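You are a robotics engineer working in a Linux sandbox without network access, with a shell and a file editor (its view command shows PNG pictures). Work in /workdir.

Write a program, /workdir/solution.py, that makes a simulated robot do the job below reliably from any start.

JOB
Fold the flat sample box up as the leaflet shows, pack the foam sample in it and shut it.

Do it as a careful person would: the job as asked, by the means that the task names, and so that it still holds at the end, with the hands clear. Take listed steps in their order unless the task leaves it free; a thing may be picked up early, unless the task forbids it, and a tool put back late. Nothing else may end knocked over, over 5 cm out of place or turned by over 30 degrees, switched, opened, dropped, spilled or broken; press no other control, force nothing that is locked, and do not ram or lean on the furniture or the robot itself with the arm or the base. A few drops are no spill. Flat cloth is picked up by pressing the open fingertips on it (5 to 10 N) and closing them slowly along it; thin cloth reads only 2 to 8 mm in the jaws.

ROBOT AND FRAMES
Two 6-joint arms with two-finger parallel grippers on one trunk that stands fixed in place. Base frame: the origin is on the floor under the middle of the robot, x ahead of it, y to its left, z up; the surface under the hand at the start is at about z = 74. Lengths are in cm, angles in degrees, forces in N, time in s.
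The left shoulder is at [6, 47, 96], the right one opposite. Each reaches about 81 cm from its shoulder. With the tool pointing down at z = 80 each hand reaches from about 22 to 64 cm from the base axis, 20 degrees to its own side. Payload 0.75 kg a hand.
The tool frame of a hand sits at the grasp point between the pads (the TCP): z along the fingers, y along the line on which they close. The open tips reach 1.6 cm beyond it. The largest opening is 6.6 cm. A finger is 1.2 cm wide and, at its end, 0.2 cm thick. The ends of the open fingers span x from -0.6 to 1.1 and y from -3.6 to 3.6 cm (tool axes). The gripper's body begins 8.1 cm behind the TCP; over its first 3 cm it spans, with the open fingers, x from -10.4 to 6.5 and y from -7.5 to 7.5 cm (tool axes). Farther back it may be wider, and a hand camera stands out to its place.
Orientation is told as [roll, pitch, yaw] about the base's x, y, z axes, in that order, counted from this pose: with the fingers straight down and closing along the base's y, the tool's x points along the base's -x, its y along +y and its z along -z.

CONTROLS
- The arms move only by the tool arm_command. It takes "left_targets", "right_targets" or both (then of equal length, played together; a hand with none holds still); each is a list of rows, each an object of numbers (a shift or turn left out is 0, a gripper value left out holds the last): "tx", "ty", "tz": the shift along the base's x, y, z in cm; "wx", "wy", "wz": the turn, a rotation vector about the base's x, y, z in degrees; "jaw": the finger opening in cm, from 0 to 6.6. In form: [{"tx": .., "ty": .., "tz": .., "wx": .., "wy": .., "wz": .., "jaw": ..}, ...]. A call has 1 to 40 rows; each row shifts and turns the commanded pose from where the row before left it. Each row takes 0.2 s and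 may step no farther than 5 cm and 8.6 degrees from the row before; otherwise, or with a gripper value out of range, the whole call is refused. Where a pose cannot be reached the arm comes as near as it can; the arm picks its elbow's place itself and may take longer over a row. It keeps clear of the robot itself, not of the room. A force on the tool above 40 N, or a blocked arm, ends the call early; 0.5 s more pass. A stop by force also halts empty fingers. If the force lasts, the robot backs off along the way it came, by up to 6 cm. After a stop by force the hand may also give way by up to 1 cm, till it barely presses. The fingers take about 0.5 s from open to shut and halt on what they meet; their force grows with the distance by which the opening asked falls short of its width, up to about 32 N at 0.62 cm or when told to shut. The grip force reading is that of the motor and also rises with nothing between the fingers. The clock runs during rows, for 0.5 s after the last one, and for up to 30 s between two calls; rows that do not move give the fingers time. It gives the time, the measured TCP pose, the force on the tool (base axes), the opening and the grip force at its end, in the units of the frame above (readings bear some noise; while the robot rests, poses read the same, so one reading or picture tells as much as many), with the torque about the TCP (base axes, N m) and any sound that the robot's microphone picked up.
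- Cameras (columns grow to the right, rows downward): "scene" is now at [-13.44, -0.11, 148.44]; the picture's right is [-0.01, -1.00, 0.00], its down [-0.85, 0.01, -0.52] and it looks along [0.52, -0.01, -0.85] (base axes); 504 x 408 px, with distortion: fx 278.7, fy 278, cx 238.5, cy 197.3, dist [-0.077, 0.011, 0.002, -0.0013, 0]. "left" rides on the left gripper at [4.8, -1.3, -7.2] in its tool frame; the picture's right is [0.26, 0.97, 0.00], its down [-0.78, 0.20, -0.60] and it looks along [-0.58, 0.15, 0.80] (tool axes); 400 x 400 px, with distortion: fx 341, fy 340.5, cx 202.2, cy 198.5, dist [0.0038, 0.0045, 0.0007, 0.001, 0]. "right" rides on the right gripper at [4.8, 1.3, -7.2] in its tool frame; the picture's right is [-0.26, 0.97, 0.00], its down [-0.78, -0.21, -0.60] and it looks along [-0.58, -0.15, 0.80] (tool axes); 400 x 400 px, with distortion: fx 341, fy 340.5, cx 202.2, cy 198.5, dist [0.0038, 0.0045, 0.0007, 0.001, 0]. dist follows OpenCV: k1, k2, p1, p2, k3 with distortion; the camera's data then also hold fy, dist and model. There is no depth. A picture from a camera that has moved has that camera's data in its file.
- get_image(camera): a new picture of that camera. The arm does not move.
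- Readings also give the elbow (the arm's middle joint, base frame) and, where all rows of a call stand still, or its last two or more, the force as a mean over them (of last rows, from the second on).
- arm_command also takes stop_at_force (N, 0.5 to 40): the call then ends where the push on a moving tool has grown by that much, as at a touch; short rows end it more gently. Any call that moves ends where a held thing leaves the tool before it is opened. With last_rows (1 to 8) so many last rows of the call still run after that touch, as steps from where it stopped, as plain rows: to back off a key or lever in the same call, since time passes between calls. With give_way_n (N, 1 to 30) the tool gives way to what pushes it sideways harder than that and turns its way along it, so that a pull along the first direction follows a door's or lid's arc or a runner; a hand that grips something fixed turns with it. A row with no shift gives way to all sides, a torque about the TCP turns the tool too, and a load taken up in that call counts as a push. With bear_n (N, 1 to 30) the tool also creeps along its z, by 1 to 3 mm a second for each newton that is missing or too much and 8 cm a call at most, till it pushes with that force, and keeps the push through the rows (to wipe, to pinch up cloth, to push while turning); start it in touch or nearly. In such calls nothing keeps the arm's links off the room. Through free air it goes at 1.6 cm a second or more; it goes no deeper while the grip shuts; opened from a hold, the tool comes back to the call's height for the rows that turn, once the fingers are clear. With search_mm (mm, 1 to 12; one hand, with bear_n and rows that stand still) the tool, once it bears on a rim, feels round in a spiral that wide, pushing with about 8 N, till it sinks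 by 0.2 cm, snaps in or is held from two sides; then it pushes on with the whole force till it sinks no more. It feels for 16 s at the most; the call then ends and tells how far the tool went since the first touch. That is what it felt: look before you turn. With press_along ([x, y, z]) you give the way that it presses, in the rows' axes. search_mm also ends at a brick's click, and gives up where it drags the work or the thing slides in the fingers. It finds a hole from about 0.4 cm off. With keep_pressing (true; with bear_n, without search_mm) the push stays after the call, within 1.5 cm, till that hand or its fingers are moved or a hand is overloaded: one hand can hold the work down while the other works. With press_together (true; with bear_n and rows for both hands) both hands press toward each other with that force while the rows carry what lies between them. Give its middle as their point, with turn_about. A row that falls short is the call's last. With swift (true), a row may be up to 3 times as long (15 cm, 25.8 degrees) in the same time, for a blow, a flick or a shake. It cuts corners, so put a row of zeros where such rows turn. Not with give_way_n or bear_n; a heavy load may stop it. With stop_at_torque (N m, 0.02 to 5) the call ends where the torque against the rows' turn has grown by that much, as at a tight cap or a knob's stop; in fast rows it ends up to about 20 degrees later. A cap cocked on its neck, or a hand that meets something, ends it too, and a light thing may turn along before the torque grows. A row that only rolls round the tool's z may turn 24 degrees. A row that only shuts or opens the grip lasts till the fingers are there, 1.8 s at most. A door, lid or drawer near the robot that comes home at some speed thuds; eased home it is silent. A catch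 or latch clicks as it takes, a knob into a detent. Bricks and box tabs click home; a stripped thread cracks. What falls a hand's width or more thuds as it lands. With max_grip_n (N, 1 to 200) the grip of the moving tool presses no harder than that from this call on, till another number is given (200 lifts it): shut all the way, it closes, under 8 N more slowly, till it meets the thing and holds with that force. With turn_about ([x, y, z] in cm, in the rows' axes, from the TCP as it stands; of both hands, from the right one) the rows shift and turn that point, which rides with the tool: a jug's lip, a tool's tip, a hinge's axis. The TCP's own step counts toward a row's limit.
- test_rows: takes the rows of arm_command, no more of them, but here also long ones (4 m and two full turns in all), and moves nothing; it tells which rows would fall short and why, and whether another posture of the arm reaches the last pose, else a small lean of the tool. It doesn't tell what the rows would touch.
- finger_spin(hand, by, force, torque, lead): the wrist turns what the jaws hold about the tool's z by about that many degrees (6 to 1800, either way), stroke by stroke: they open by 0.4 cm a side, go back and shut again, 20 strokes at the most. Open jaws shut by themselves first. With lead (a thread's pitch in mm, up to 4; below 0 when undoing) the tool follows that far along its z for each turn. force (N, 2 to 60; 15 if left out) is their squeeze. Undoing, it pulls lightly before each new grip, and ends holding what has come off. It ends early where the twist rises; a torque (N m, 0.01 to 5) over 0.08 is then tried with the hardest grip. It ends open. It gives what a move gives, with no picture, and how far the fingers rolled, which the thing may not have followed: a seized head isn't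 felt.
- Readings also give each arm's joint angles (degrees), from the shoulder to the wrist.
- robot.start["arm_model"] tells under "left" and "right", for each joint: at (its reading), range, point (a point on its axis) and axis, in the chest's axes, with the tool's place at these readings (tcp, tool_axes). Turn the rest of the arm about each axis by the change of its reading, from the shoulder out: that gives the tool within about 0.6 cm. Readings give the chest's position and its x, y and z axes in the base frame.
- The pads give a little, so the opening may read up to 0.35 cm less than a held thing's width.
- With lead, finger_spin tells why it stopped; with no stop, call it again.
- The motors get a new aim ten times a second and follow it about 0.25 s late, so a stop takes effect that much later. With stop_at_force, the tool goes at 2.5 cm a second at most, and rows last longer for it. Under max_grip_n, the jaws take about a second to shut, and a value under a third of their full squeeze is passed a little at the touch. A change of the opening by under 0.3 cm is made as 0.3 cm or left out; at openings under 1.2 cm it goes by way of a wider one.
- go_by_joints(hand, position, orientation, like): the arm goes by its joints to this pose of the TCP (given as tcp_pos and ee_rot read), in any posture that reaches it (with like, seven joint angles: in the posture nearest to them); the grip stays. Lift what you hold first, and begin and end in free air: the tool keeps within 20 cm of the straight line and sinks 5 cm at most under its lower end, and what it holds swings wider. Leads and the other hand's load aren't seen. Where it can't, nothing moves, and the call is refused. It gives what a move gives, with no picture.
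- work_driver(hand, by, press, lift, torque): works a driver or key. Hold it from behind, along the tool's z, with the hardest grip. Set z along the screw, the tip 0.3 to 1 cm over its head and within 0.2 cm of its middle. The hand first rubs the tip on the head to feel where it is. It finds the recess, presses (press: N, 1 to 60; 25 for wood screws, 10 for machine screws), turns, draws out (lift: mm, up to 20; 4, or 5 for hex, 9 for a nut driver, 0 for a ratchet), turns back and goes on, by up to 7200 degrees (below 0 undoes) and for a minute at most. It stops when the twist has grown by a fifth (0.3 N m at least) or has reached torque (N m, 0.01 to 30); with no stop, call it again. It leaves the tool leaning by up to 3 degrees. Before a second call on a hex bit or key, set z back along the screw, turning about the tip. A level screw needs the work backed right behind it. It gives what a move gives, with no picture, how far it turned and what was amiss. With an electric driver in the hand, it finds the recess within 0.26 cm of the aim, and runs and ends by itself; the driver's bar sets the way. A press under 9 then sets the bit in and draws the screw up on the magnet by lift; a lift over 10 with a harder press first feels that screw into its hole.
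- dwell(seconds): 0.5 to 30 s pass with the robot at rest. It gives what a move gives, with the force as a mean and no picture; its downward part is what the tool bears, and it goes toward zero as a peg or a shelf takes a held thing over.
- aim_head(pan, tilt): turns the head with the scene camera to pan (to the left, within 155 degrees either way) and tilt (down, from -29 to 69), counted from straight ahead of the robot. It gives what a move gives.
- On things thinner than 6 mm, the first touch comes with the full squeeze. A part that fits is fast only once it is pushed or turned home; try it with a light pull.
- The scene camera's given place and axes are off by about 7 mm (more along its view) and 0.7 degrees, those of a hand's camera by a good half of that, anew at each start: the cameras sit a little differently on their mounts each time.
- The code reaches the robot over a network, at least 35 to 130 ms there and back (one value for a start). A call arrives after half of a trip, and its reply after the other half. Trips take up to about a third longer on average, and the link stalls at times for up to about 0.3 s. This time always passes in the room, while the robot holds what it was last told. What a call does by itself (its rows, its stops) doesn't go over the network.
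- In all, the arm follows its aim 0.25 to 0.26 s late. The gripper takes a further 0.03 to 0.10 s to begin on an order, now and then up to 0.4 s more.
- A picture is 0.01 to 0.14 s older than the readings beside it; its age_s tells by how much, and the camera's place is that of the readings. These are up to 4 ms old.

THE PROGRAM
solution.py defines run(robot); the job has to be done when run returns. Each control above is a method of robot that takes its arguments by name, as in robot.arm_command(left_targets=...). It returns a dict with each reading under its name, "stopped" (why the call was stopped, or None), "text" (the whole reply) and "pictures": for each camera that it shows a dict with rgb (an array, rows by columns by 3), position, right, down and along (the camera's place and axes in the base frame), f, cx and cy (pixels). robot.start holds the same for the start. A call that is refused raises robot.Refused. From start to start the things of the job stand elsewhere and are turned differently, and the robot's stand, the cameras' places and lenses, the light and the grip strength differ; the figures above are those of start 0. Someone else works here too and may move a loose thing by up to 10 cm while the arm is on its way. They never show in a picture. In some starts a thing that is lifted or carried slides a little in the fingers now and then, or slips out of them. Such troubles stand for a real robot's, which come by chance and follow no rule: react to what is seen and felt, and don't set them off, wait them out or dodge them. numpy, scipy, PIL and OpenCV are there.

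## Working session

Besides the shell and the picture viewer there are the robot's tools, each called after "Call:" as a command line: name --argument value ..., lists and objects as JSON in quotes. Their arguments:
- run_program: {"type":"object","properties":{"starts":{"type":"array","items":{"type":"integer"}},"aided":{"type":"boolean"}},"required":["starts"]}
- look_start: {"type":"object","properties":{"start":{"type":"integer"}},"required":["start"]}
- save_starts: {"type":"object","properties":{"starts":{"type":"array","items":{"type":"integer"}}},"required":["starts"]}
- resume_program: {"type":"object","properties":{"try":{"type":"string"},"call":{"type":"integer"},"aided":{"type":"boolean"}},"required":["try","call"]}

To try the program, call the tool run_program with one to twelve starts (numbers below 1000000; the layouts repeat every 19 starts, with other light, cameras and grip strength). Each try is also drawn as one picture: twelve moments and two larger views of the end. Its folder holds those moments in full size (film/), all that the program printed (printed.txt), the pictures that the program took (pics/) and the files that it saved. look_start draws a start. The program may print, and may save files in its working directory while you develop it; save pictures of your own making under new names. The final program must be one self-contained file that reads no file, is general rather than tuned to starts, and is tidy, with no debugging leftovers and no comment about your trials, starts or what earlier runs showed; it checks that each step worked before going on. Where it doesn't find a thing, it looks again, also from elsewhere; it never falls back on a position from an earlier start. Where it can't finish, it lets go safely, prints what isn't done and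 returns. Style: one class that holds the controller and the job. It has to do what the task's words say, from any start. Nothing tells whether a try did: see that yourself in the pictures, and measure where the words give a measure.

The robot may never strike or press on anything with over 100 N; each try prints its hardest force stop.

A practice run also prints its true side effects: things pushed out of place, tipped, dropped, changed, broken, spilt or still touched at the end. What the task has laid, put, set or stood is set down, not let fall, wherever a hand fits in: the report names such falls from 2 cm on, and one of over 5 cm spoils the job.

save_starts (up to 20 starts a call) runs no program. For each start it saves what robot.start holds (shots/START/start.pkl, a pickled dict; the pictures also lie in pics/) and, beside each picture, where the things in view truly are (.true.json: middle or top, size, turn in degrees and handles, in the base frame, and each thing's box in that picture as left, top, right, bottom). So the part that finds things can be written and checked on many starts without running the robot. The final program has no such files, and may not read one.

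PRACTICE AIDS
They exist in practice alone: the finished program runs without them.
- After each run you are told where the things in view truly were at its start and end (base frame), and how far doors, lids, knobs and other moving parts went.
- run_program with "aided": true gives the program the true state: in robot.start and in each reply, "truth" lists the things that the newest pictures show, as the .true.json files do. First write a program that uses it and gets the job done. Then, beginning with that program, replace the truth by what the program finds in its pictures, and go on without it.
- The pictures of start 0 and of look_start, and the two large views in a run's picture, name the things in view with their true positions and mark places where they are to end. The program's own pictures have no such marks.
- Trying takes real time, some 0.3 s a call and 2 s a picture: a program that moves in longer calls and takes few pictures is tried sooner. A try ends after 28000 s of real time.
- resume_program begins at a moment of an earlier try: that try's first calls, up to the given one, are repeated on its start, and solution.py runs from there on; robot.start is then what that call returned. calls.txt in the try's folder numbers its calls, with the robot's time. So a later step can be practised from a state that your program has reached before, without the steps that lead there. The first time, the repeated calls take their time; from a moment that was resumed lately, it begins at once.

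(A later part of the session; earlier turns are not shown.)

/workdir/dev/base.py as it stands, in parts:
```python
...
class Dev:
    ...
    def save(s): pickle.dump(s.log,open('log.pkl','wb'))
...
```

```bash
cd /workdir && python3 dev/ends.py '092_*' && ls runs/092_start275 runs/092_start275/pics && cat runs/092_start275/printed.txt && cat runs/092_start275/calls.txt | cut -c1-150
```

```text
runs/092_start275:
calls.txt
film
film.png
pics
printed.txt
solution.py

runs/092_start275/pics:
000_left.json
000_left.png
000_right.json
000_right.png
000_scene.json
000_scene.png
005_scene.json
005_scene.png
006_scene.json
006_scene.png
007_scene.json
007_scene.png
009_left.json
009_left.png
012_left.json
012_left.png
015_left.json
015_left.png
017_left.json
017_left.png
020_left.json
020_left.png
024_left.json
024_left.png
027_left.json
027_left.png
030_scene.json
030_scene.png
031_scene.json
031_scene.png
034_right.json
034_right.png
036_right.json
036_right.png
039_right.json
039_right.png
041_right.json
041_right.png
044_right.json
044_right.png
046_right.json
046_right.png
050_right.json
050_right.png
053_scene.json
053_scene.png
054_scene.json
054_scene.png
057_scene.json
057_scene.png
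058_right.json
058_right.png
075_scene.json
075_scene.png
079_scene.json
079_scene.png
088_scene.json
088_scene.png
089_scene.json
089_scene.png
090_scene.json
090_scene.png
091_scene.json
091_scene.png
092_scene.json
092_scene.png
093_scene.json
093_scene.png
094_scene.json
094_scene.png
095_scene.json
095_scene.png
096_scene.json
096_scene.png
097_scene.json
097_scene.png
098_scene.json
098_scene.png
099_scene.json
099_scene.png
While raising the sides: the box does not look as it should.
While raising the sides: the box does not look as it should.
While raising the sides: the box does not look as it should.
While raising the sides: the box does not look as it should.
While raising the sides: the box does not look as it should.
While raising the sides: the box does not look as it should.
Not done: raising the sides, folding the ears in, folding the front wall, bending the back wall, wings and flap, packing the foam, shutting the lid.
1 3.2 s arm_command
2 7.7 s arm_command
3 8.8 s aim_head
4 8.8 s get_image
5 9.3 s get_image
6 10.6 s get_image
7 15.0 s arm_command
8 15.1 s get_image
9 18.4 s arm_command
10 18.5 s get_image
11 24.1 s arm_command
12 24.2 s get_image
13 28.7 s arm_command
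14 28.8 s get_image
15 34.9 s arm_command
16 34.9 s get_image
17 42.2 s arm_command
18 44.1 s arm_command
19 44.2 s get_image
20 49.9 s arm_command
21 50.0 s get_image
22 57.0 s arm_command
23 57.1 s get_image
24 58.1 s get_image
25 64.0 s arm_command
26 64.0 s get_image
27 68.2 s arm_command
28 68.3 s get_image
29 73.7 s arm_command
30 73.8 s get_image
31 78.0 s arm_command
32 78.1 s get_image
33 83.9 s arm_command
34 83.9 s get_image
35 87.3 s arm_command
36 87.3 s get_image
37 94.7 s arm_command
38 96.6 s arm_command
39 96.7 s get_image
40 103.2 s arm_command
41 103.3 s get_image
42 104.4 s get_image
43 110.1 s arm_command
44 110.1 s get_image
45 110.4 s get_image
46 111.6 s arm_command
47 113.0 s arm_command
48 114.2 s arm_command
49 117.3 s dwell
50 118.2 s arm_command
51 121.2 s arm_command
52 122.2 s arm_command
53 123.0 s arm_command
54 123.8 s arm_command
55 124.5 s arm_command
56 125.8 s arm_command
57 127.5 s arm_command
58 134.1 s arm_command
59 134.1 s get_image
60 142.5 s arm_command
61 143.3 s arm_command
62 143.3 s get_image
63 145.0 s arm_command
64 145.9 s arm_command
65 146.7 s arm_command
66 152.0 s arm_command
67 152.8 s arm_command
68 154.3 s arm_command
69 159.3 s arm_command
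70 159.4 s get_image
71 159.6 s get_image
72 159.9 s get_image
73 160.3 s get_image
74 160.5 s get_image
75 160.8 s get_image
76 161.2 s get_image
77 161.5 s get_image
78 161.8 s get_image
79 162.1 s get_image
80 162.4 s get_image
81 162.7 s get_image
```

View /tmp/a.png

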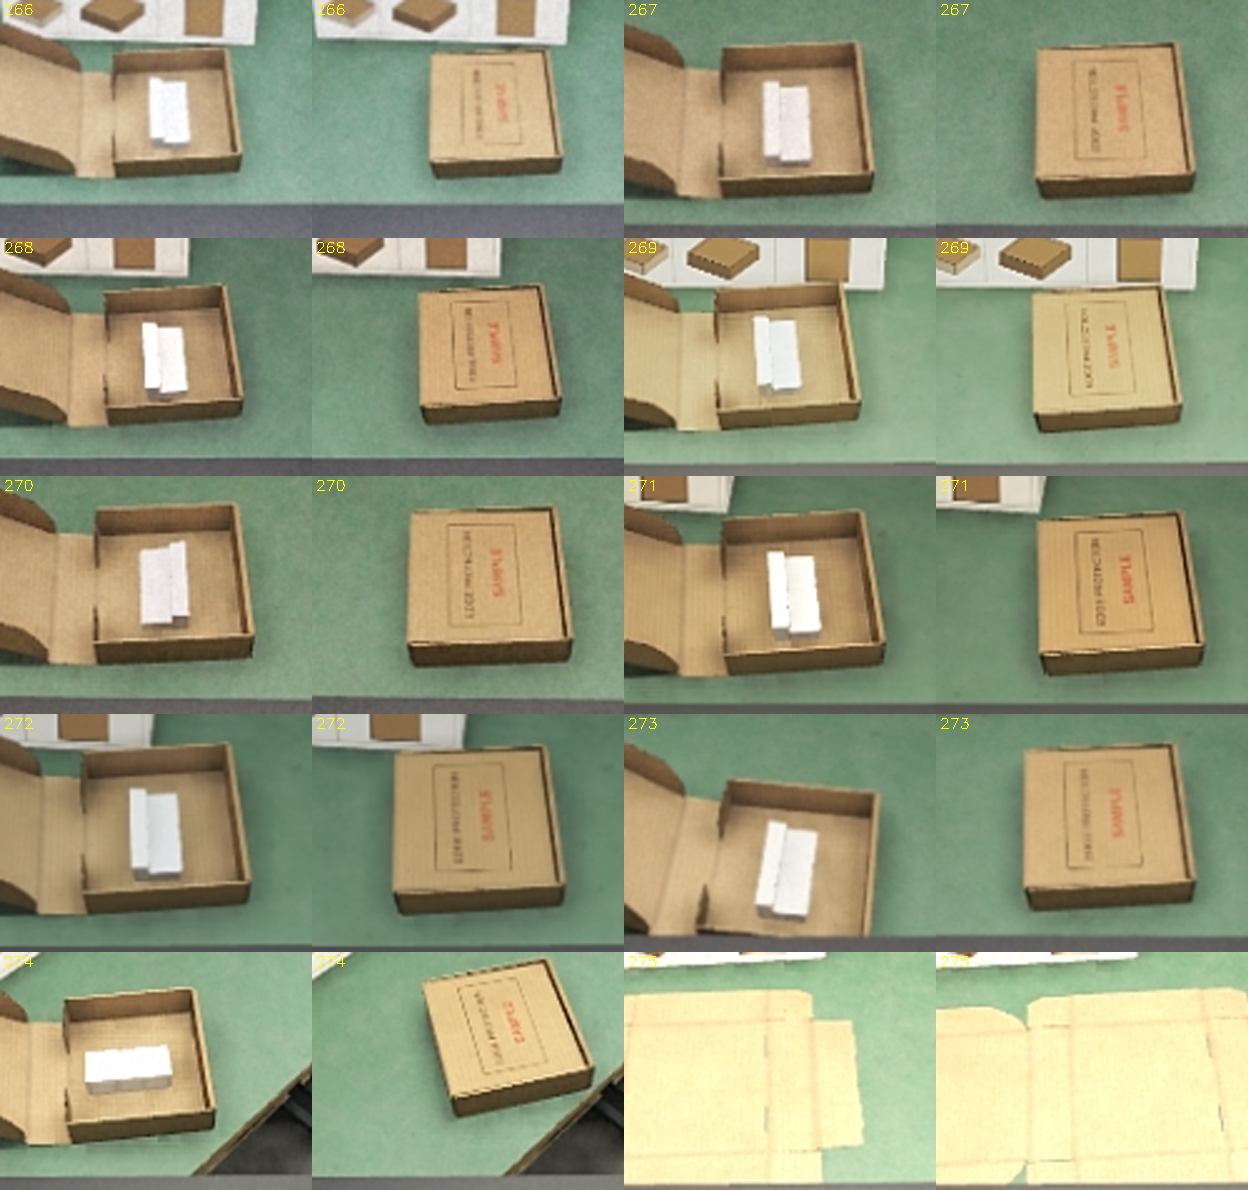

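```bash
cd /workdir && python3 -c "
from PIL import Image
fs=['005','031','054','057','079','099']
W=Image.new('RGB',(504*3,408*2))
for i,f in enumerate(fs):
    W.paste(Image.open(f'runs/092_start275/pics/{f}_scene.png'),((i%3)*504,(i//3)*408))
W.save('/tmp/a.png')
"; cat src/c_eye.py
```

```text
    # ------------------------------------------------------------------ the card's shape

    def cut_edges(self):
        """Samples along the outlines of all panels, with their outward directions."""
        points, normals, owners = [], [], []
        self.sides = np.zeros((len(NAMES), 7, 3))
        for k, name in enumerate(NAMES):
            outline = np.array(PANELS[name][3], float)
            for i, (a, b) in enumerate(zip(outline, np.roll(outline, -1, 0))):
                length, out = np.linalg.norm(b - a), unit([b[1] - a[1], a[0] - b[0]])
                self.sides[k, i] = *out, -out @ a
                for f in np.linspace(0.3, length - 0.3, int(length / 0.55)) / length:
                    p = a + f * (b - a)
                    if not (p[1] < -19.8 and 3.2 < abs(p[0]) < 7.4):    # the tabs
                        points.append((*p, CARD / 2))
                        normals.append((*out, 0))
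                        owners.append(k)
        self.samples, self.normals, self.owners = np.array(points), np.array(normals), np.array(owners)

    @staticmethod
    def panel_poses(box, fold):
        """For each panel, the pose that takes it from the flat card to where it is."""
        poses = {}
        for name, (parent, at, way, _) in PANELS.items():
            if parent is None:
                poses[name] = box
                continue
            crease = np.array([*at, CARD / 2])
            T = pose(turn=fold[name] * np.array([way[1], -way[0], 0]))
            T[:3, 3] = crease - T[:3, :3] @ crease
            poses[name] = poses[parent] @ T
        return poses

    def edge_points(self, box, fold):
        """The samples in the room, their outward directions and their panels' normals."""
        T = np.array(list(self.panel_poses(box, fold).values()))[self.owners]
        return (np.einsum('nij,nj->ni', T[:, :3, :3], self.samples) + T[:, :3, 3],
                np.einsum('nij,nj->ni', T[:, :3, :3], self.normals), T[:, :3, 2])

    def hits(self, box, fold, eye, points):
        """For the rays from the eye through these points: at how many times that distance each panel is met."""
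        back = inverse(np.array(list(self.panel_poses(box, fold).values())))
        origin = back[:, :3, :3] @ eye + back[:, :3, 3]
        ray = (points - eye) @ np.swapaxes(back[:, :3, :3], 1, 2)
        far = (CARD / 2 - origin[:, None, 2]) / np.where(ray[..., 2] == 0, 1e-9, ray[..., 2])
        met = origin[:, None] + far[..., None] * ray
        met[..., 2] = 1
        inside = (met @ np.swapaxes(self.sides, 1, 2)).max(-1) <= 0
        return np.where(inside & (far > 0), far, np.inf).T

    # ------------------------------------------------------------------ cameras

    def snap(self, camera):
        view = dict(self.robot.get_image(camera=camera)['pictures'][camera], name=camera)
        if camera in HANDS:
            view['q'], view['jaw'] = self.q[camera].copy(), self.reading[f'{camera}_opening']
        return self.develop(view)

    @staticmethod
    def hand_camera(h, mount):
        """A hand camera's pose in its tool's frame."""
        s = SIGN[h]
        T = pose((4.81, -1.29 * s, -7.17))
        T[:3, :3] = Rotation.from_matrix(np.transpose([(0.2558 * s, 0.9667, 0), (-0.776, 0.2053 * s, -0.5964),
                                                       (-0.5765, 0.1528 * s, 0.8027)])).as_matrix()
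        return T @ pose(mount[3:], mount[:3])

    def camera(self, view, mount=None, offset=None):
        """The true pose of the camera that took this view."""
        name = view['name']
        mount = self.mount[name] if mount is None else mount
        if name in HANDS:
            q = view['q'] + (self.offset[name] if offset is None else offset)
            return self.fk(name, q) @ self.hand_camera(name, mount)
        axes = np.transpose([view['right'], view['down'], view['along']])
        return pose(view['position'], turn_of(axes)) @ pose(mount[3:], mount[:3])

    @staticmethod
    def project(view, eye, points):
        """Pixels of these points; those far outside the lens's field come out as nan."""
        p = (np.asarray(points, float) - eye[:3, 3]) @ eye[:3, :3]
        depth = np.where(p[..., 2] > 0.6 * np.hypot(p[..., 0], p[..., 1]), p[..., 2], np.nan)
        x, y = p[..., 0] / depth, p[..., 1] / depth
        k1, k2, p1, p2, k3 = view['dist']
        r = x * x + y * y
        return np.stack([view['f'] * (x * k + 2 * p1 * x * y + p2 * (r + 2 * x * x)) + view['cx'],
                         view['fy'] * (y * k + p1 * (r + 2 * y * y) + 2 * p2 * x * y) + view['cy']], -1)

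    @staticmethod
    def sample(image, pixels):
        """The image's values at these pixels (a grid of them); nan outside it."""
        pixels = np.nan_to_num(pixels, nan=-9).astype(np.float32)
        return cv2.remap(image, pixels[..., 0], pixels[..., 1], cv2.INTER_LINEAR, borderValue=(np.nan,) * 3)

    def palette(self, name, rgb):
        """The colours in which this camera shows the card, the table and grey things, by all its pictures so far."""
        smooth = cv2.blur(rgb, (5, 5))[::2, ::2].reshape(-1, 3)
        counts = np.histogram2d(*np.log(smooth[:, ::2] / smooth[:, 1:2]).T, 121, [(-0.605, 0.605)] * 2)[0]
        counts = self.hues[name] = self.hues.get(name, 0) + cv2.GaussianBlur(counts, (0, 0), 2)
        best = (-np.inf,)
        for saturation in np.arange(0.55, 1.3, 0.1):
            cells = np.round(100 * saturation * np.log(COLOURS[:, ::2])).astype(int) + 60
            fit = sum(np.log(counts[i - 15:i + 16, j - 15:j + 16] + 3) for i, j in cells)
            if fit.max() > best[0]:
                best = fit.max(), cells + np.unravel_index(fit.argmax(), fit.shape) - 15
        grid, colours = np.indices(counts.shape).reshape(2, -1).T, []
        for cell in best[1]:
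            weights = (counts.ravel() + 1) * np.exp(-((grid - cell) ** 2).sum(1) / 32)
            red, blue = (weights @ grid / weights.sum() - 60) / 100
            colours.append(np.exp([red, 0, blue]))
        return np.array(colours)

    def develop(self, view):
        """Adds to a view the images that the searches work on."""
        rgb = cv2.GaussianBlur(view['rgb'].astype(np.float32), (0, 0), 0.6) + 1
        colours = self.palette(view['name'], rgb)
        parts = np.float32(rgb @ inverse(colours))
        card, table, grey = np.clip((parts + (0, 0, 6)) / (rgb[..., 1:2] + 6), 0, 1).transpose(2, 0, 1)
        light = rgb[..., 1] / np.percentile(rgb[..., 1], 70)
        kind = card - table * np.clip((light - 0.27) / 0.1, 0, 1)
        redness = (parts[..., 0] - parts[..., 1]) / np.percentile(rgb[..., 1], 70)
        view.update(cues=np.float32(np.dstack([kind, redness, light])), grey=np.float32(grey), blue=rgb[..., 2])
        return view

    def plan_view(self, view, image, height=0.0):
        """The image laid on a level plane: rows are x from 0, columns y from -70, two to the cm."""
        return np.nan_to_num(self.sample(image, self.project(view, self.camera(view), PLAN + (0, 0, height))))

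    @staticmethod
    def match(plan, areas, yaws):
        """Where a pattern of (weight, outline, border) lies best on a plan view: its score and its pose."""
        size = int(2 * max(np.linalg.norm(outline, axis=1).max() + border for _, outline, border in areas)) + 2
        plan, best = np.pad(np.float32(plan), size), (-np.inf,)
        for yaw in yaws:
            pattern = np.zeros((2 * size + 1,) * 2, np.float32)
            for weight, outline, border in areas:
                corners = [np.int32(16 * (size + 2 * np.array(outline) @ spin(2, yaw)[:2, :2].T))[:, ::-1]]
                cv2.fillPoly(pattern, corners, weight, shift=4)
                if border:
                    cv2.polylines(pattern, corners, True, weight, int(4 * border), shift=4)
            _, score, _, (column, row) = cv2.minMaxLoc(cv2.matchTemplate(plan, pattern, cv2.TM_CCORR))
            best = max(best, (score / np.abs(pattern).sum(), *PLAN[row, column, :2], yaw))
        return best[0], level(best[1:])

    # ------------------------------------------------------------------ finding things

    def find_table(self, view):
        """The pose of the table's middle and that of the middle of the leaflet's foot."""
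        kind, grey = self.plan_view(view, view['cues'][..., 0]), self.plan_view(view, view['grey'])
        eye = self.camera(view)[:3, 3]
        shown = PLAN[..., 0] > eye[0] + (PLATFORM[0] - eye[0]) * (eye[2] - TABLE) / (eye[2] - PLATFORM[1])
        top = (np.abs(kind) > 0.5) & (grey < 0.5)
        bright = self.plan_view(view, view['cues'][..., 2]) > 0.65
        _, table = self.match(shown * np.where(top, 1, -0.5 * bright), [(1, rectangle(*TABLE_TOP), 0)],
                              np.arange(-70, 71, 1.5))
        foot = [(1, rectangle(3, LEAFLET[0] + 6) - (1, 0), 0), (-1, rectangle(2, LEAFLET[0]) + (1, 0), 0)]
        inside = (np.abs(carry(inverse(table), PLAN)[..., :2]) < np.subtract(TABLE_TOP, 6) / 2).all(-1)
        score, leaflet = self.match(top - 1.0 * (bright & inside & (grey > 0.5)), foot,
                                    turn_of(table)[2] + np.arange(-30, 31))
        return table, leaflet if score > 0.55 else None

    def find_box(self, view):
        """The pose of the box, with its folds as they were last known, in a scene view; or None."""
        guess = level((35, 10, 0)) if self.box is None else self.box
        eye, outlines = self.camera(view)[:3, 3], []
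        for name, T in self.panel_poses(guess, self.fold).items():
            ray = carry(T, np.c_[PANELS[name][3], np.zeros(len(PANELS[name][3]))]) - eye
            outlines.append(carry(inverse(guess), eye + ray * (TABLE - eye[2]) / ray[:, 2:])[:, :2])
        yaws = np.arange(0, 360, 3) if self.box is None else turn_of(guess)[2] + np.arange(-48, 49, 3)
        score, box = self.match(self.plan_view(view, view['cues'][..., 0]),
                                [(-1, o, 2.5) for o in outlines] + [(1, o, 0) for o in outlines], yaws)
        return box if score > 0.33 else None

    def find_foam(self, view):
        """The rough pose of the foam in a scene view, or None."""
        kind = self.plan_view(view, view['cues'][..., 0], 2.5)
        blue = self.plan_view(view, view['blue'], 2.5)
        white = (np.abs(kind) < 0.5) & (blue > 1.35 * np.median(blue[kind < -0.6]))
        white &= self.on_table(PLAN) > 1
        outline = rectangle(*FOAM[:2])
        plan = 2.0 * white - 1
        if self.leaflet is not None:
            ahead, aside, _ = carry(inverse(self.leaflet), PLAN).transpose(2, 0, 1)
            plan[(ahead > -2) & (np.abs(aside) < LEAFLET[0] / 2 + 2)] = 0
        score, foam = self.match(plan, [(-1, outline, 2), (1, outline, 0)], np.arange(0, 180, 6))
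        return self.fit_foam(view, foam) if score > 0.55 else None

    def fit_foam(self, view, foam):
        """The foam's pose near this one: its upper faces are white and nothing beyond its outline is."""
        eye = self.camera(view)
        length, width, height, base, ridge = FOAM
        tops = [np.c_[rectangle(length, width), [base] * 4],
                np.c_[rectangle(length, ridge) + (0, (width - ridge) / 2), [height] * 4]]
        blocks = [np.r_[top, top * (1, 1, 0)] for top in tops]
        tops[0][:, 1] = np.minimum(tops[0][:, 1], width / 2 - 2 * ridge)
        around = self.project(view, eye, carry(foam, blocks[0] * (1.5, 2, 1.5)))
        around = np.clip(around[np.isfinite(around).all(1)], 0, view['rgb'].shape[1::-1])
        if len(around) < 4 or np.ptp(around, axis=0).min() < 10:
            return None
        corner, step = around.min(0), np.ptp(around, axis=0).max() / 150
        grid = corner + step * np.dstack(np.meshgrid(*[np.arange(150)] * 2))
        blue = self.sample(view['blue'], grid)
        blue /= np.nanpercentile(blue, 95)
        white = np.clip((blue - 0.66) / 0.2, 0, 1)
        if view['name'] in HANDS:    # It may lie in the hand's shadow, but its colour shows well from so near.
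            white, tops = np.clip((self.sample(view['grey'], grid) - 0.5) / 0.3, 0, 1), blocks
        white, dark = np.where(np.isnan(blue) | (blue < 0.25), 0.3, [white, 1 - white])
        rays = np.dstack([(grid - (view['cx'], view['cy'])) / view['f'], np.ones((150, 150))]) @ eye[:3, :3].T
        # The floor beyond the table may be as pale as the foam.
        stray = white * (self.on_table(eye[:3, 3] + rays * (TABLE - eye[2, 3]) / rays[..., 2:]) > 1.5)

        def mask(T, solids):
            image = np.zeros((150, 150), np.uint8)
            for solid in solids:
                pixels = np.nan_to_num(self.project(view, eye, carry(T, solid)) - corner) / step
                cv2.fillConvexPoly(image, cv2.convexHull(np.int32(16 * pixels)), 255, cv2.LINE_AA, 4)
            return image / 255

        def score(x):
            T = foam @ pose((*x[:2], 0), (0, 0, x[2]))
            return -(dark * mask(T, tops) + stray * (1 - mask(T, blocks))).sum()

        _, x = max((climb(score, (0, 0, yaw), (0.8, 0.8, 6), 5) for yaw in (0, 180)), key=lambda fit: fit[0])
        found = foam @ pose((*x[:2], 0), (0, 0, x[2]))
        shown = mask(found, tops)
        return found if (white * shown).sum() > 0.55 * shown.sum() > 300 and np.abs(x[:2]).max() < 2.5 else None

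    def on_table(self, points):
        """How far these points lie within the table's edges."""
        return (np.divide(TABLE_TOP, 2) - np.abs(carry(inverse(self.table), points)[..., :2])).min(-1)

    # ------------------------------------------------------------------ following the folds

    def profiles(self, view, eye, box, fold, offsets):
        """Looks across each edge sample that should show in this view, at these offsets from it.

        Gives the samples' numbers, the pixels looked at, and for each of these how much it looks like that edge:
        below zero where the wrong things lie on its two sides, zero where an arm covers it.
        """
        points, outward, normals = self.edge_points(box, fold)
        ray = points - eye[:3, 3]
        distance = np.linalg.norm(ray, axis=1, keepdims=True)
        across = unit(np.cross(ray, np.cross(normals, outward)))
        across *= np.sign((across * outward).sum(1, keepdims=True) + 1e-9)
        gap = across * np.maximum(1.3 * distance / view['f'], 0.2)
        met = self.hits(box, fold, eye[:3, 3], np.r_[points - gap, points + gap]).reshape(2, len(points), -1)
        first, depth = met.argmin(2), met.min(2)
        faces = np.array([T[:3, 2] for T in self.panel_poses(box, fold).values()])[first]
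        upward = -faces[..., 2] * np.sign((faces * ray).sum(-1))
        rim, contrast = np.isinf(depth[1]), upward[0] - upward[1]
        backed = self.table is None or self.on_table(points + ray * (TABLE - points[:, 2:]) / ray[:, 2:]) > 1.5
        foremost = (first[0] == self.owners) & np.isfinite(depth[0])
        shown = np.flatnonzero(foremost & np.where(rim, backed, np.abs(contrast) > 0.35))
        if not len(shown):
            return shown, np.zeros((0, len(offsets), 2)), np.zeros((0, len(offsets)))
        line = points[shown, None] + across[shown, None] * np.array(offsets)[:, None]
        pixels = [self.project(view, eye, line + s * gap[shown, None]) for s in (-1, 1)]
        kind, red, light = np.moveaxis(self.sample(view['cues'], pixels[0]), -1, 0)
        kind_out, red_out, light_out = np.moveaxis(self.sample(view['cues'], pixels[1]), -1, 0)
        rim, brighter = rim[shown, None], np.sign(contrast[shown, None])
        paper = (kind_out < 0.45) & (light_out > light)
        kinds = np.minimum(kind, np.where(rim, np.where(paper, 1, -kind_out), kind_out))
        step = np.where(rim, (red - red_out) / 1.2, brighter * (light - light_out) / 0.3 - 0.2)
        return shown, np.mean(pixels, 0), np.nan_to_num(np.where(kinds > 0.1, step, np.minimum(kinds, 0)))

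    def agreement(self, views, box, fold, slack):
        """For each edge sample in these views, how well it is borne out within the slack: from -1 to 1."""
        marks = [self.profiles(view, self.camera(view), box, fold, (-slack, 0, slack))[2].max(1) for view in views]
        return np.clip(2 * np.concatenate(marks), -1, 1)

    def refine(self, views, free, reach, expected):
        """Moves the box and its free folds so that their edges meet those found within reach in the views."""
        offsets, matches = np.linspace(-reach, reach, 21), []
        for view in views:
            eye = self.camera(view)
            shown, pixels, likeness = self.profiles(view, eye, self.box, self.fold, offsets)
            peak = likeness.max(1, keepdims=True)
            near = np.abs(offsets - offsets[likeness.argmax(1), None]) < 0.5
            weights = near * np.maximum(likeness - 0.7 * peak, 0) + 1e-9
            found = (peak[:, 0] > 0.35) & (weights[:, [0, -1]].max(1) < 0.2 * peak[:, 0])
            found &= np.isfinite(pixels).all((1, 2))
            targets = (weights[..., None] * pixels).sum(1) / weights.sum(1, keepdims=True)
            span = pixels[:, -1] - pixels[:, 0]
            scale = 2 * reach * span / (span * span).sum(1, keepdims=True)
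            matches.append((view, eye, shown[found], targets[found], scale[found]))
        count = 3 + len(free)
        start = np.r_[place_of(self.box), [self.fold[name] for name in free], np.zeros(6 * len(views))]
        centre = np.r_[start[:3], expected, start[count:]]
        slips = [[0.4] * 3 + [0.15] * 3 if view['name'] in HANDS else [0.01] * 6 for view in views]
        spread = np.concatenate([(2, 2, 8), [12] * len(free), *slips])

        def errors(x):
            points = self.edge_points(level(x[:3]), {**self.fold, **dict(zip(free, x[3:]))})[0]
            out = [(x - centre) / spread]
            for (view, eye, shown, targets, scale), slip in zip(matches, x[count:].reshape(-1, 6)):
                e = ((self.project(view, eye @ pose(slip[3:], slip[:3]), points[shown]) - targets) * scale).sum(1)
                out.append(np.nan_to_num(4 * e / (1 + (4 * e / reach) ** 2) ** 0.35))
            return np.concatenate(out)

        fit = least_squares(errors, start, x_scale=spread, max_nfev=5)
        self.box = level(fit.x[:3])
        self.fold.update(zip(free, fit.x[3:]))

    def track(self, views, free):
        """Fits the box's pose and the free folds (name: range) to these views.

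        Gives how many edge samples bear the fit out and how many speak against it.
        """
        expected = [self.fold[name] for name in free]
        found = self.find_box(views[0]) if views[0]['name'] == 'scene' else None
        if found is not None and (self.agreement(views[:1], found, self.fold, 0.7).sum()
                                  > self.agreement(views[:1], self.box, self.fold, 0.7).sum() + 15):
            self.box = found
        self.refine(views[:1], {}, 1.3, [])
        for (name, (low, high)), usual in zip(free.items(), expected):
            self.fold[name] = max([usual, *np.arange(low, high + 1, 4)], key=lambda a: self.agreement(
                views, self.box, {**self.fold, name: a}, 0.15).sum() - 4 * np.tanh(abs(a - usual) / 20))
        for reach in (1.3, 0.7):
            self.refine(views, free, reach, expected)
        marks = self.agreement(views[:1], self.box, self.fold, 0.4)
        return (marks > 0.5).sum(), (marks < -0.5).sum()

    # ------------------------------------------------------------------ the flat card as a target

    def outline_edges(self, view, eye, points, outward, reach):
        """Where the card meets the table within reach (pixels) of these points, along the outline's normals."""
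        at = self.project(view, eye, points)
        along = unit(self.project(view, eye, points + 0.01 * np.cross([0, 0, 1], outward)) - at)
        normal = along[:, ::-1] * [-1, 1]
        steps = np.arange(-reach - 3, reach + 3.01, 0.5)
        red = self.sample(view['cues'][..., 1], at[:, None] + steps[:, None] * normal[:, None])
        drop = np.where((red[:, :-12] > 0.3) & (red[:, 12:] < -0.25), red[:, 4:-8] - red[:, 8:-4], -1)
        first = np.nan_to_num(drop, nan=-1).argmax(1)
        ramp = np.take_along_axis(red, first[:, None] + np.arange(13), 1)
        with np.errstate(all='ignore'):
            share = np.clip((ramp - ramp[:, -1:]) / (ramp[:, :1] - ramp[:, -1:]), 0, 1)
        edge = steps[first] + (share.sum(1) - 0.5) / 2
        found = (drop[np.arange(len(first)), first] > 0.2) & np.isfinite(edge)
        return points[found], (at + edge[:, None] * normal)[found], normal[found]

    def flat_outline(self):
        """The samples on the outline of the flat card as a whole, on its upper face."""
        flat = dict.fromkeys(NAMES, 0.0)
        beyond = self.hits(np.eye(4), flat, np.array([0, 0, 99.0]), self.samples + 0.4 * self.normals)
        free = np.isinf(beyond).all(1)
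        return self.samples[free] + [0, 0, CARD / 2], self.normals[free]

    def sight_flat(self, view, reaches):
        """The camera's pose in the flat card's frame and a matrix that weighs errors in it, or None."""
        guess = inverse(self.box) @ self.camera(view)
        outline = self.flat_outline()
        x, prior = np.zeros(6), np.diag(1 / np.array([3.5, 3.5, 3.5, 1, 1, 1]) ** 2)
        for reach in reaches:
            points, pixels, normals = self.outline_edges(view, guess @ pose(x[3:], x[:3]), *outline, reach)
            if len(points) < 20:
                return None

            def errors(x):
                return ((self.project(view, guess @ pose(x[3:], x[:3]), points) - pixels) * normals).sum(1)

            for i in range(3):
                e = errors(x)
                J = np.transpose([(errors(x + 0.001 * d) - e) / 0.001 for d in np.eye(6)])
                weight = 0.25 / (e ** 2 + max(reach / 4 / (1 + i), 0.4) ** 2)
                known = J.T @ (J * weight[:, None])
                x -= np.linalg.solve(known + prior, J.T @ (weight * e) + prior @ x)
        if np.mean(np.abs(e) < 1) < 0.8:
            return None
        spread = inverse(known + 1e-4 * np.eye(6)) + np.diag([0.12] * 3 + [0.06] * 3) ** 2
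        return guess @ pose(x[3:], x[:3]), np.linalg.cholesky(inverse(spread)).T

    # ------------------------------------------------------------------ calibration

    @staticmethod
    def finger_outline():
        """Points on the outline of the open fingers as their camera sees them, in tool axes."""
        points = [(x, 3.3, 1.6) for x in np.linspace(-0.04, 0.63, 5)]
        points += [(-0.184 - 0.35 * d, 3.3 + 0.091 * d, 1.6 - d) for d in np.linspace(0.3, 3, 7)]
        points += [(0.776 + 0.222 * d, 3.497 + 0.373 * d, 1.6 - d) for d in np.linspace(0.3, 1.7, 5)]
        return np.r_[points, np.multiply(points, [1, -1, 1])]

    def finger_distances(self, h):
        """For each pixel, its distance from the outline of what stayed dark in all of this hand's views."""
        light = cv2.GaussianBlur(self.backdrop[h], (0, 0), 0.8)
        dark = cv2.morphologyEx(np.uint8(light < 0.45 * np.median(light[:200])), cv2.MORPH_OPEN, np.ones((3, 3)))
        _, labels, stats, _ = cv2.connectedComponentsWithStats(dark)
        dark = (stats[:, 4] > 4000)[labels] & (labels > 0)
        return np.where(dark, 0.5 - distance_transform_edt(dark), distance_transform_edt(~dark) - 0.5)

    def add_sighting(self, view, place):
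        """Uses a view of the flat card, lying at its place of this number, for the calibration."""
        name = view['name']
        if name in HANDS and view['jaw'] > OPEN - 0.05:
            self.backdrop[name] = np.maximum(self.backdrop.get(name, 0), view['rgb'].max(2))
        sighting = self.sight_flat(view, (40, 25, 15, 8, 4, 3, 3) if name in HANDS else (8, 4, 3, 2))
        if sighting is not None:
            self.sightings.append((view, place, *sighting))
        return sighting is not None

    def calibrate(self):
        """Fits the cameras' mounts, the joints' offsets and the card's places to all sightings."""
        places = sorted({s[1] for s in self.sightings})
        views = {s[0]['name']: s[0] for s in self.sightings}
        fingers = {h: self.finger_distances(h) for h in self.backdrop if h in views}
        outline = self.finger_outline()
        joints, hand, head = [1.2, 1.2, 1.2, 3, 3, 3], [0.25] * 3 + [0.33] * 3, [0.6] * 3 + [0.6, 0.6, 1]

        def unpack(x):
            cards = {p: pose((*c[:2], TABLE), (0, 0, c[2])) for p, c in zip(places, x[30:].reshape(-1, 3))}
            return dict(zip(HANDS + ('scene',), x[12:30].reshape(3, 6))), dict(zip(HANDS, x[:12].reshape(2, 6))), cards

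        def errors(x):
            mounts, offsets, cards = unpack(x)
            out = [x[:30] / np.r_[joints, joints, hand, hand, head]]
            for view, place, seen, weight in self.sightings:
                D = inverse(cards[place] @ seen) @ self.camera(view, mounts[view['name']], offsets.get(view['name']))
                e = weight @ np.r_[np.degrees(cv2.Rodrigues(D[:3, :3])[0][:, 0]), D[:3, 3]]
                out.append(e / (1 + e @ e / 25) ** 0.25)
            for h, distances in fingers.items():
                pixels = self.project(views[h], self.hand_camera(h, mounts[h]), outline)
                e = map_coordinates(distances, np.nan_to_num(pixels).T[::-1], order=1, mode='nearest')
                out.append(0.3 * e / (1 + e * e) ** 0.25)
            return np.concatenate(out)

        cards = {place: self.camera(view) @ inverse(seen) for view, place, seen, _ in self.sightings[::-1]}
        x = np.concatenate([*self.offset.values(), *self.mount.values(),
                            *[(*cards[p][:2, 3], turn_of(cards[p])[2]) for p in places]])
        fit = least_squares(errors, x, max_nfev=12, ftol=1e-3)
        self.mount, offsets, cards = unpack(fit.x)
        for h in HANDS:
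            self.goal[h] = self.goal[h] + offsets[h] - self.offset[h]
        self.offset, self.box = offsets, cards[places[-1]]

    def lookouts(self, h):
        """Joint angles from which this hand has a good view of the flat card's outline."""
        rng, found = np.random.default_rng(0), []
        outline = carry(self.box, self.flat_outline()[0])
        outline = outline[outline[:, 0] > PLATFORM[0] + 3]
        view = dict(f=1, fy=1, cx=0, cy=0, dist=np.zeros(5))
        for _ in range(1500):
            at = carry(self.box, rng.uniform((-14, -28, 8), (14, 22, 20)))
            lean = rng.uniform(-25, 25, 2) - (15 * SIGN[h], 0)
            q = self.ik(h, pose(at, (*lean, 0)) @ pose(turn=(0, 0, rng.uniform(-180, 180))) @ pose(turn=(0, 180, 0)))
            if self.leeway(h, q) < 10:
                continue
            u, v = self.project(view, self.fk(h, q) @ self.hand_camera(h, self.mount[h]), outline).T
            seen = outline[(np.maximum(np.abs(u), np.abs(v)) < 0.55) & ((v < -0.3) | (np.abs(u) < 0.2)), :2]
            if len(seen) > 50 and np.linalg.eigvalsh(np.cov(seen.T))[0] > 8 and self.room(h, q, transit=True) > 4:
                found.append(q)
        return np.array(found)

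    def survey(self, h, place, count):
        """Looks at the flat card with this hand from poses that differ as much as may be."""
        choices = self.lookouts(h)
        if not len(choices):
            return
        weights = np.array([1.5, 1.5, 1, 1, 1, 0.35])
        taken = [s[0]['q'] for s in self.sightings if s[0]['name'] == h]
        picks = []
        for _ in range(count):
            if taken + picks:
                novelty = np.linalg.norm((choices[:, None] - np.array(taken + picks)) * weights, axis=-1).min(1)
            else:
                novelty = self.fk(h, choices)[:, 2, 3]
            picks.append(choices[novelty.argmax()])
        while picks:
            q = picks.pop(int(np.argmin(np.linalg.norm(np.array(picks) - self.goal[h], axis=1))))
            self.travel(h, q, OPEN)
            if self.add_sighting(self.snap(h), place):
                self.calibrate()
```

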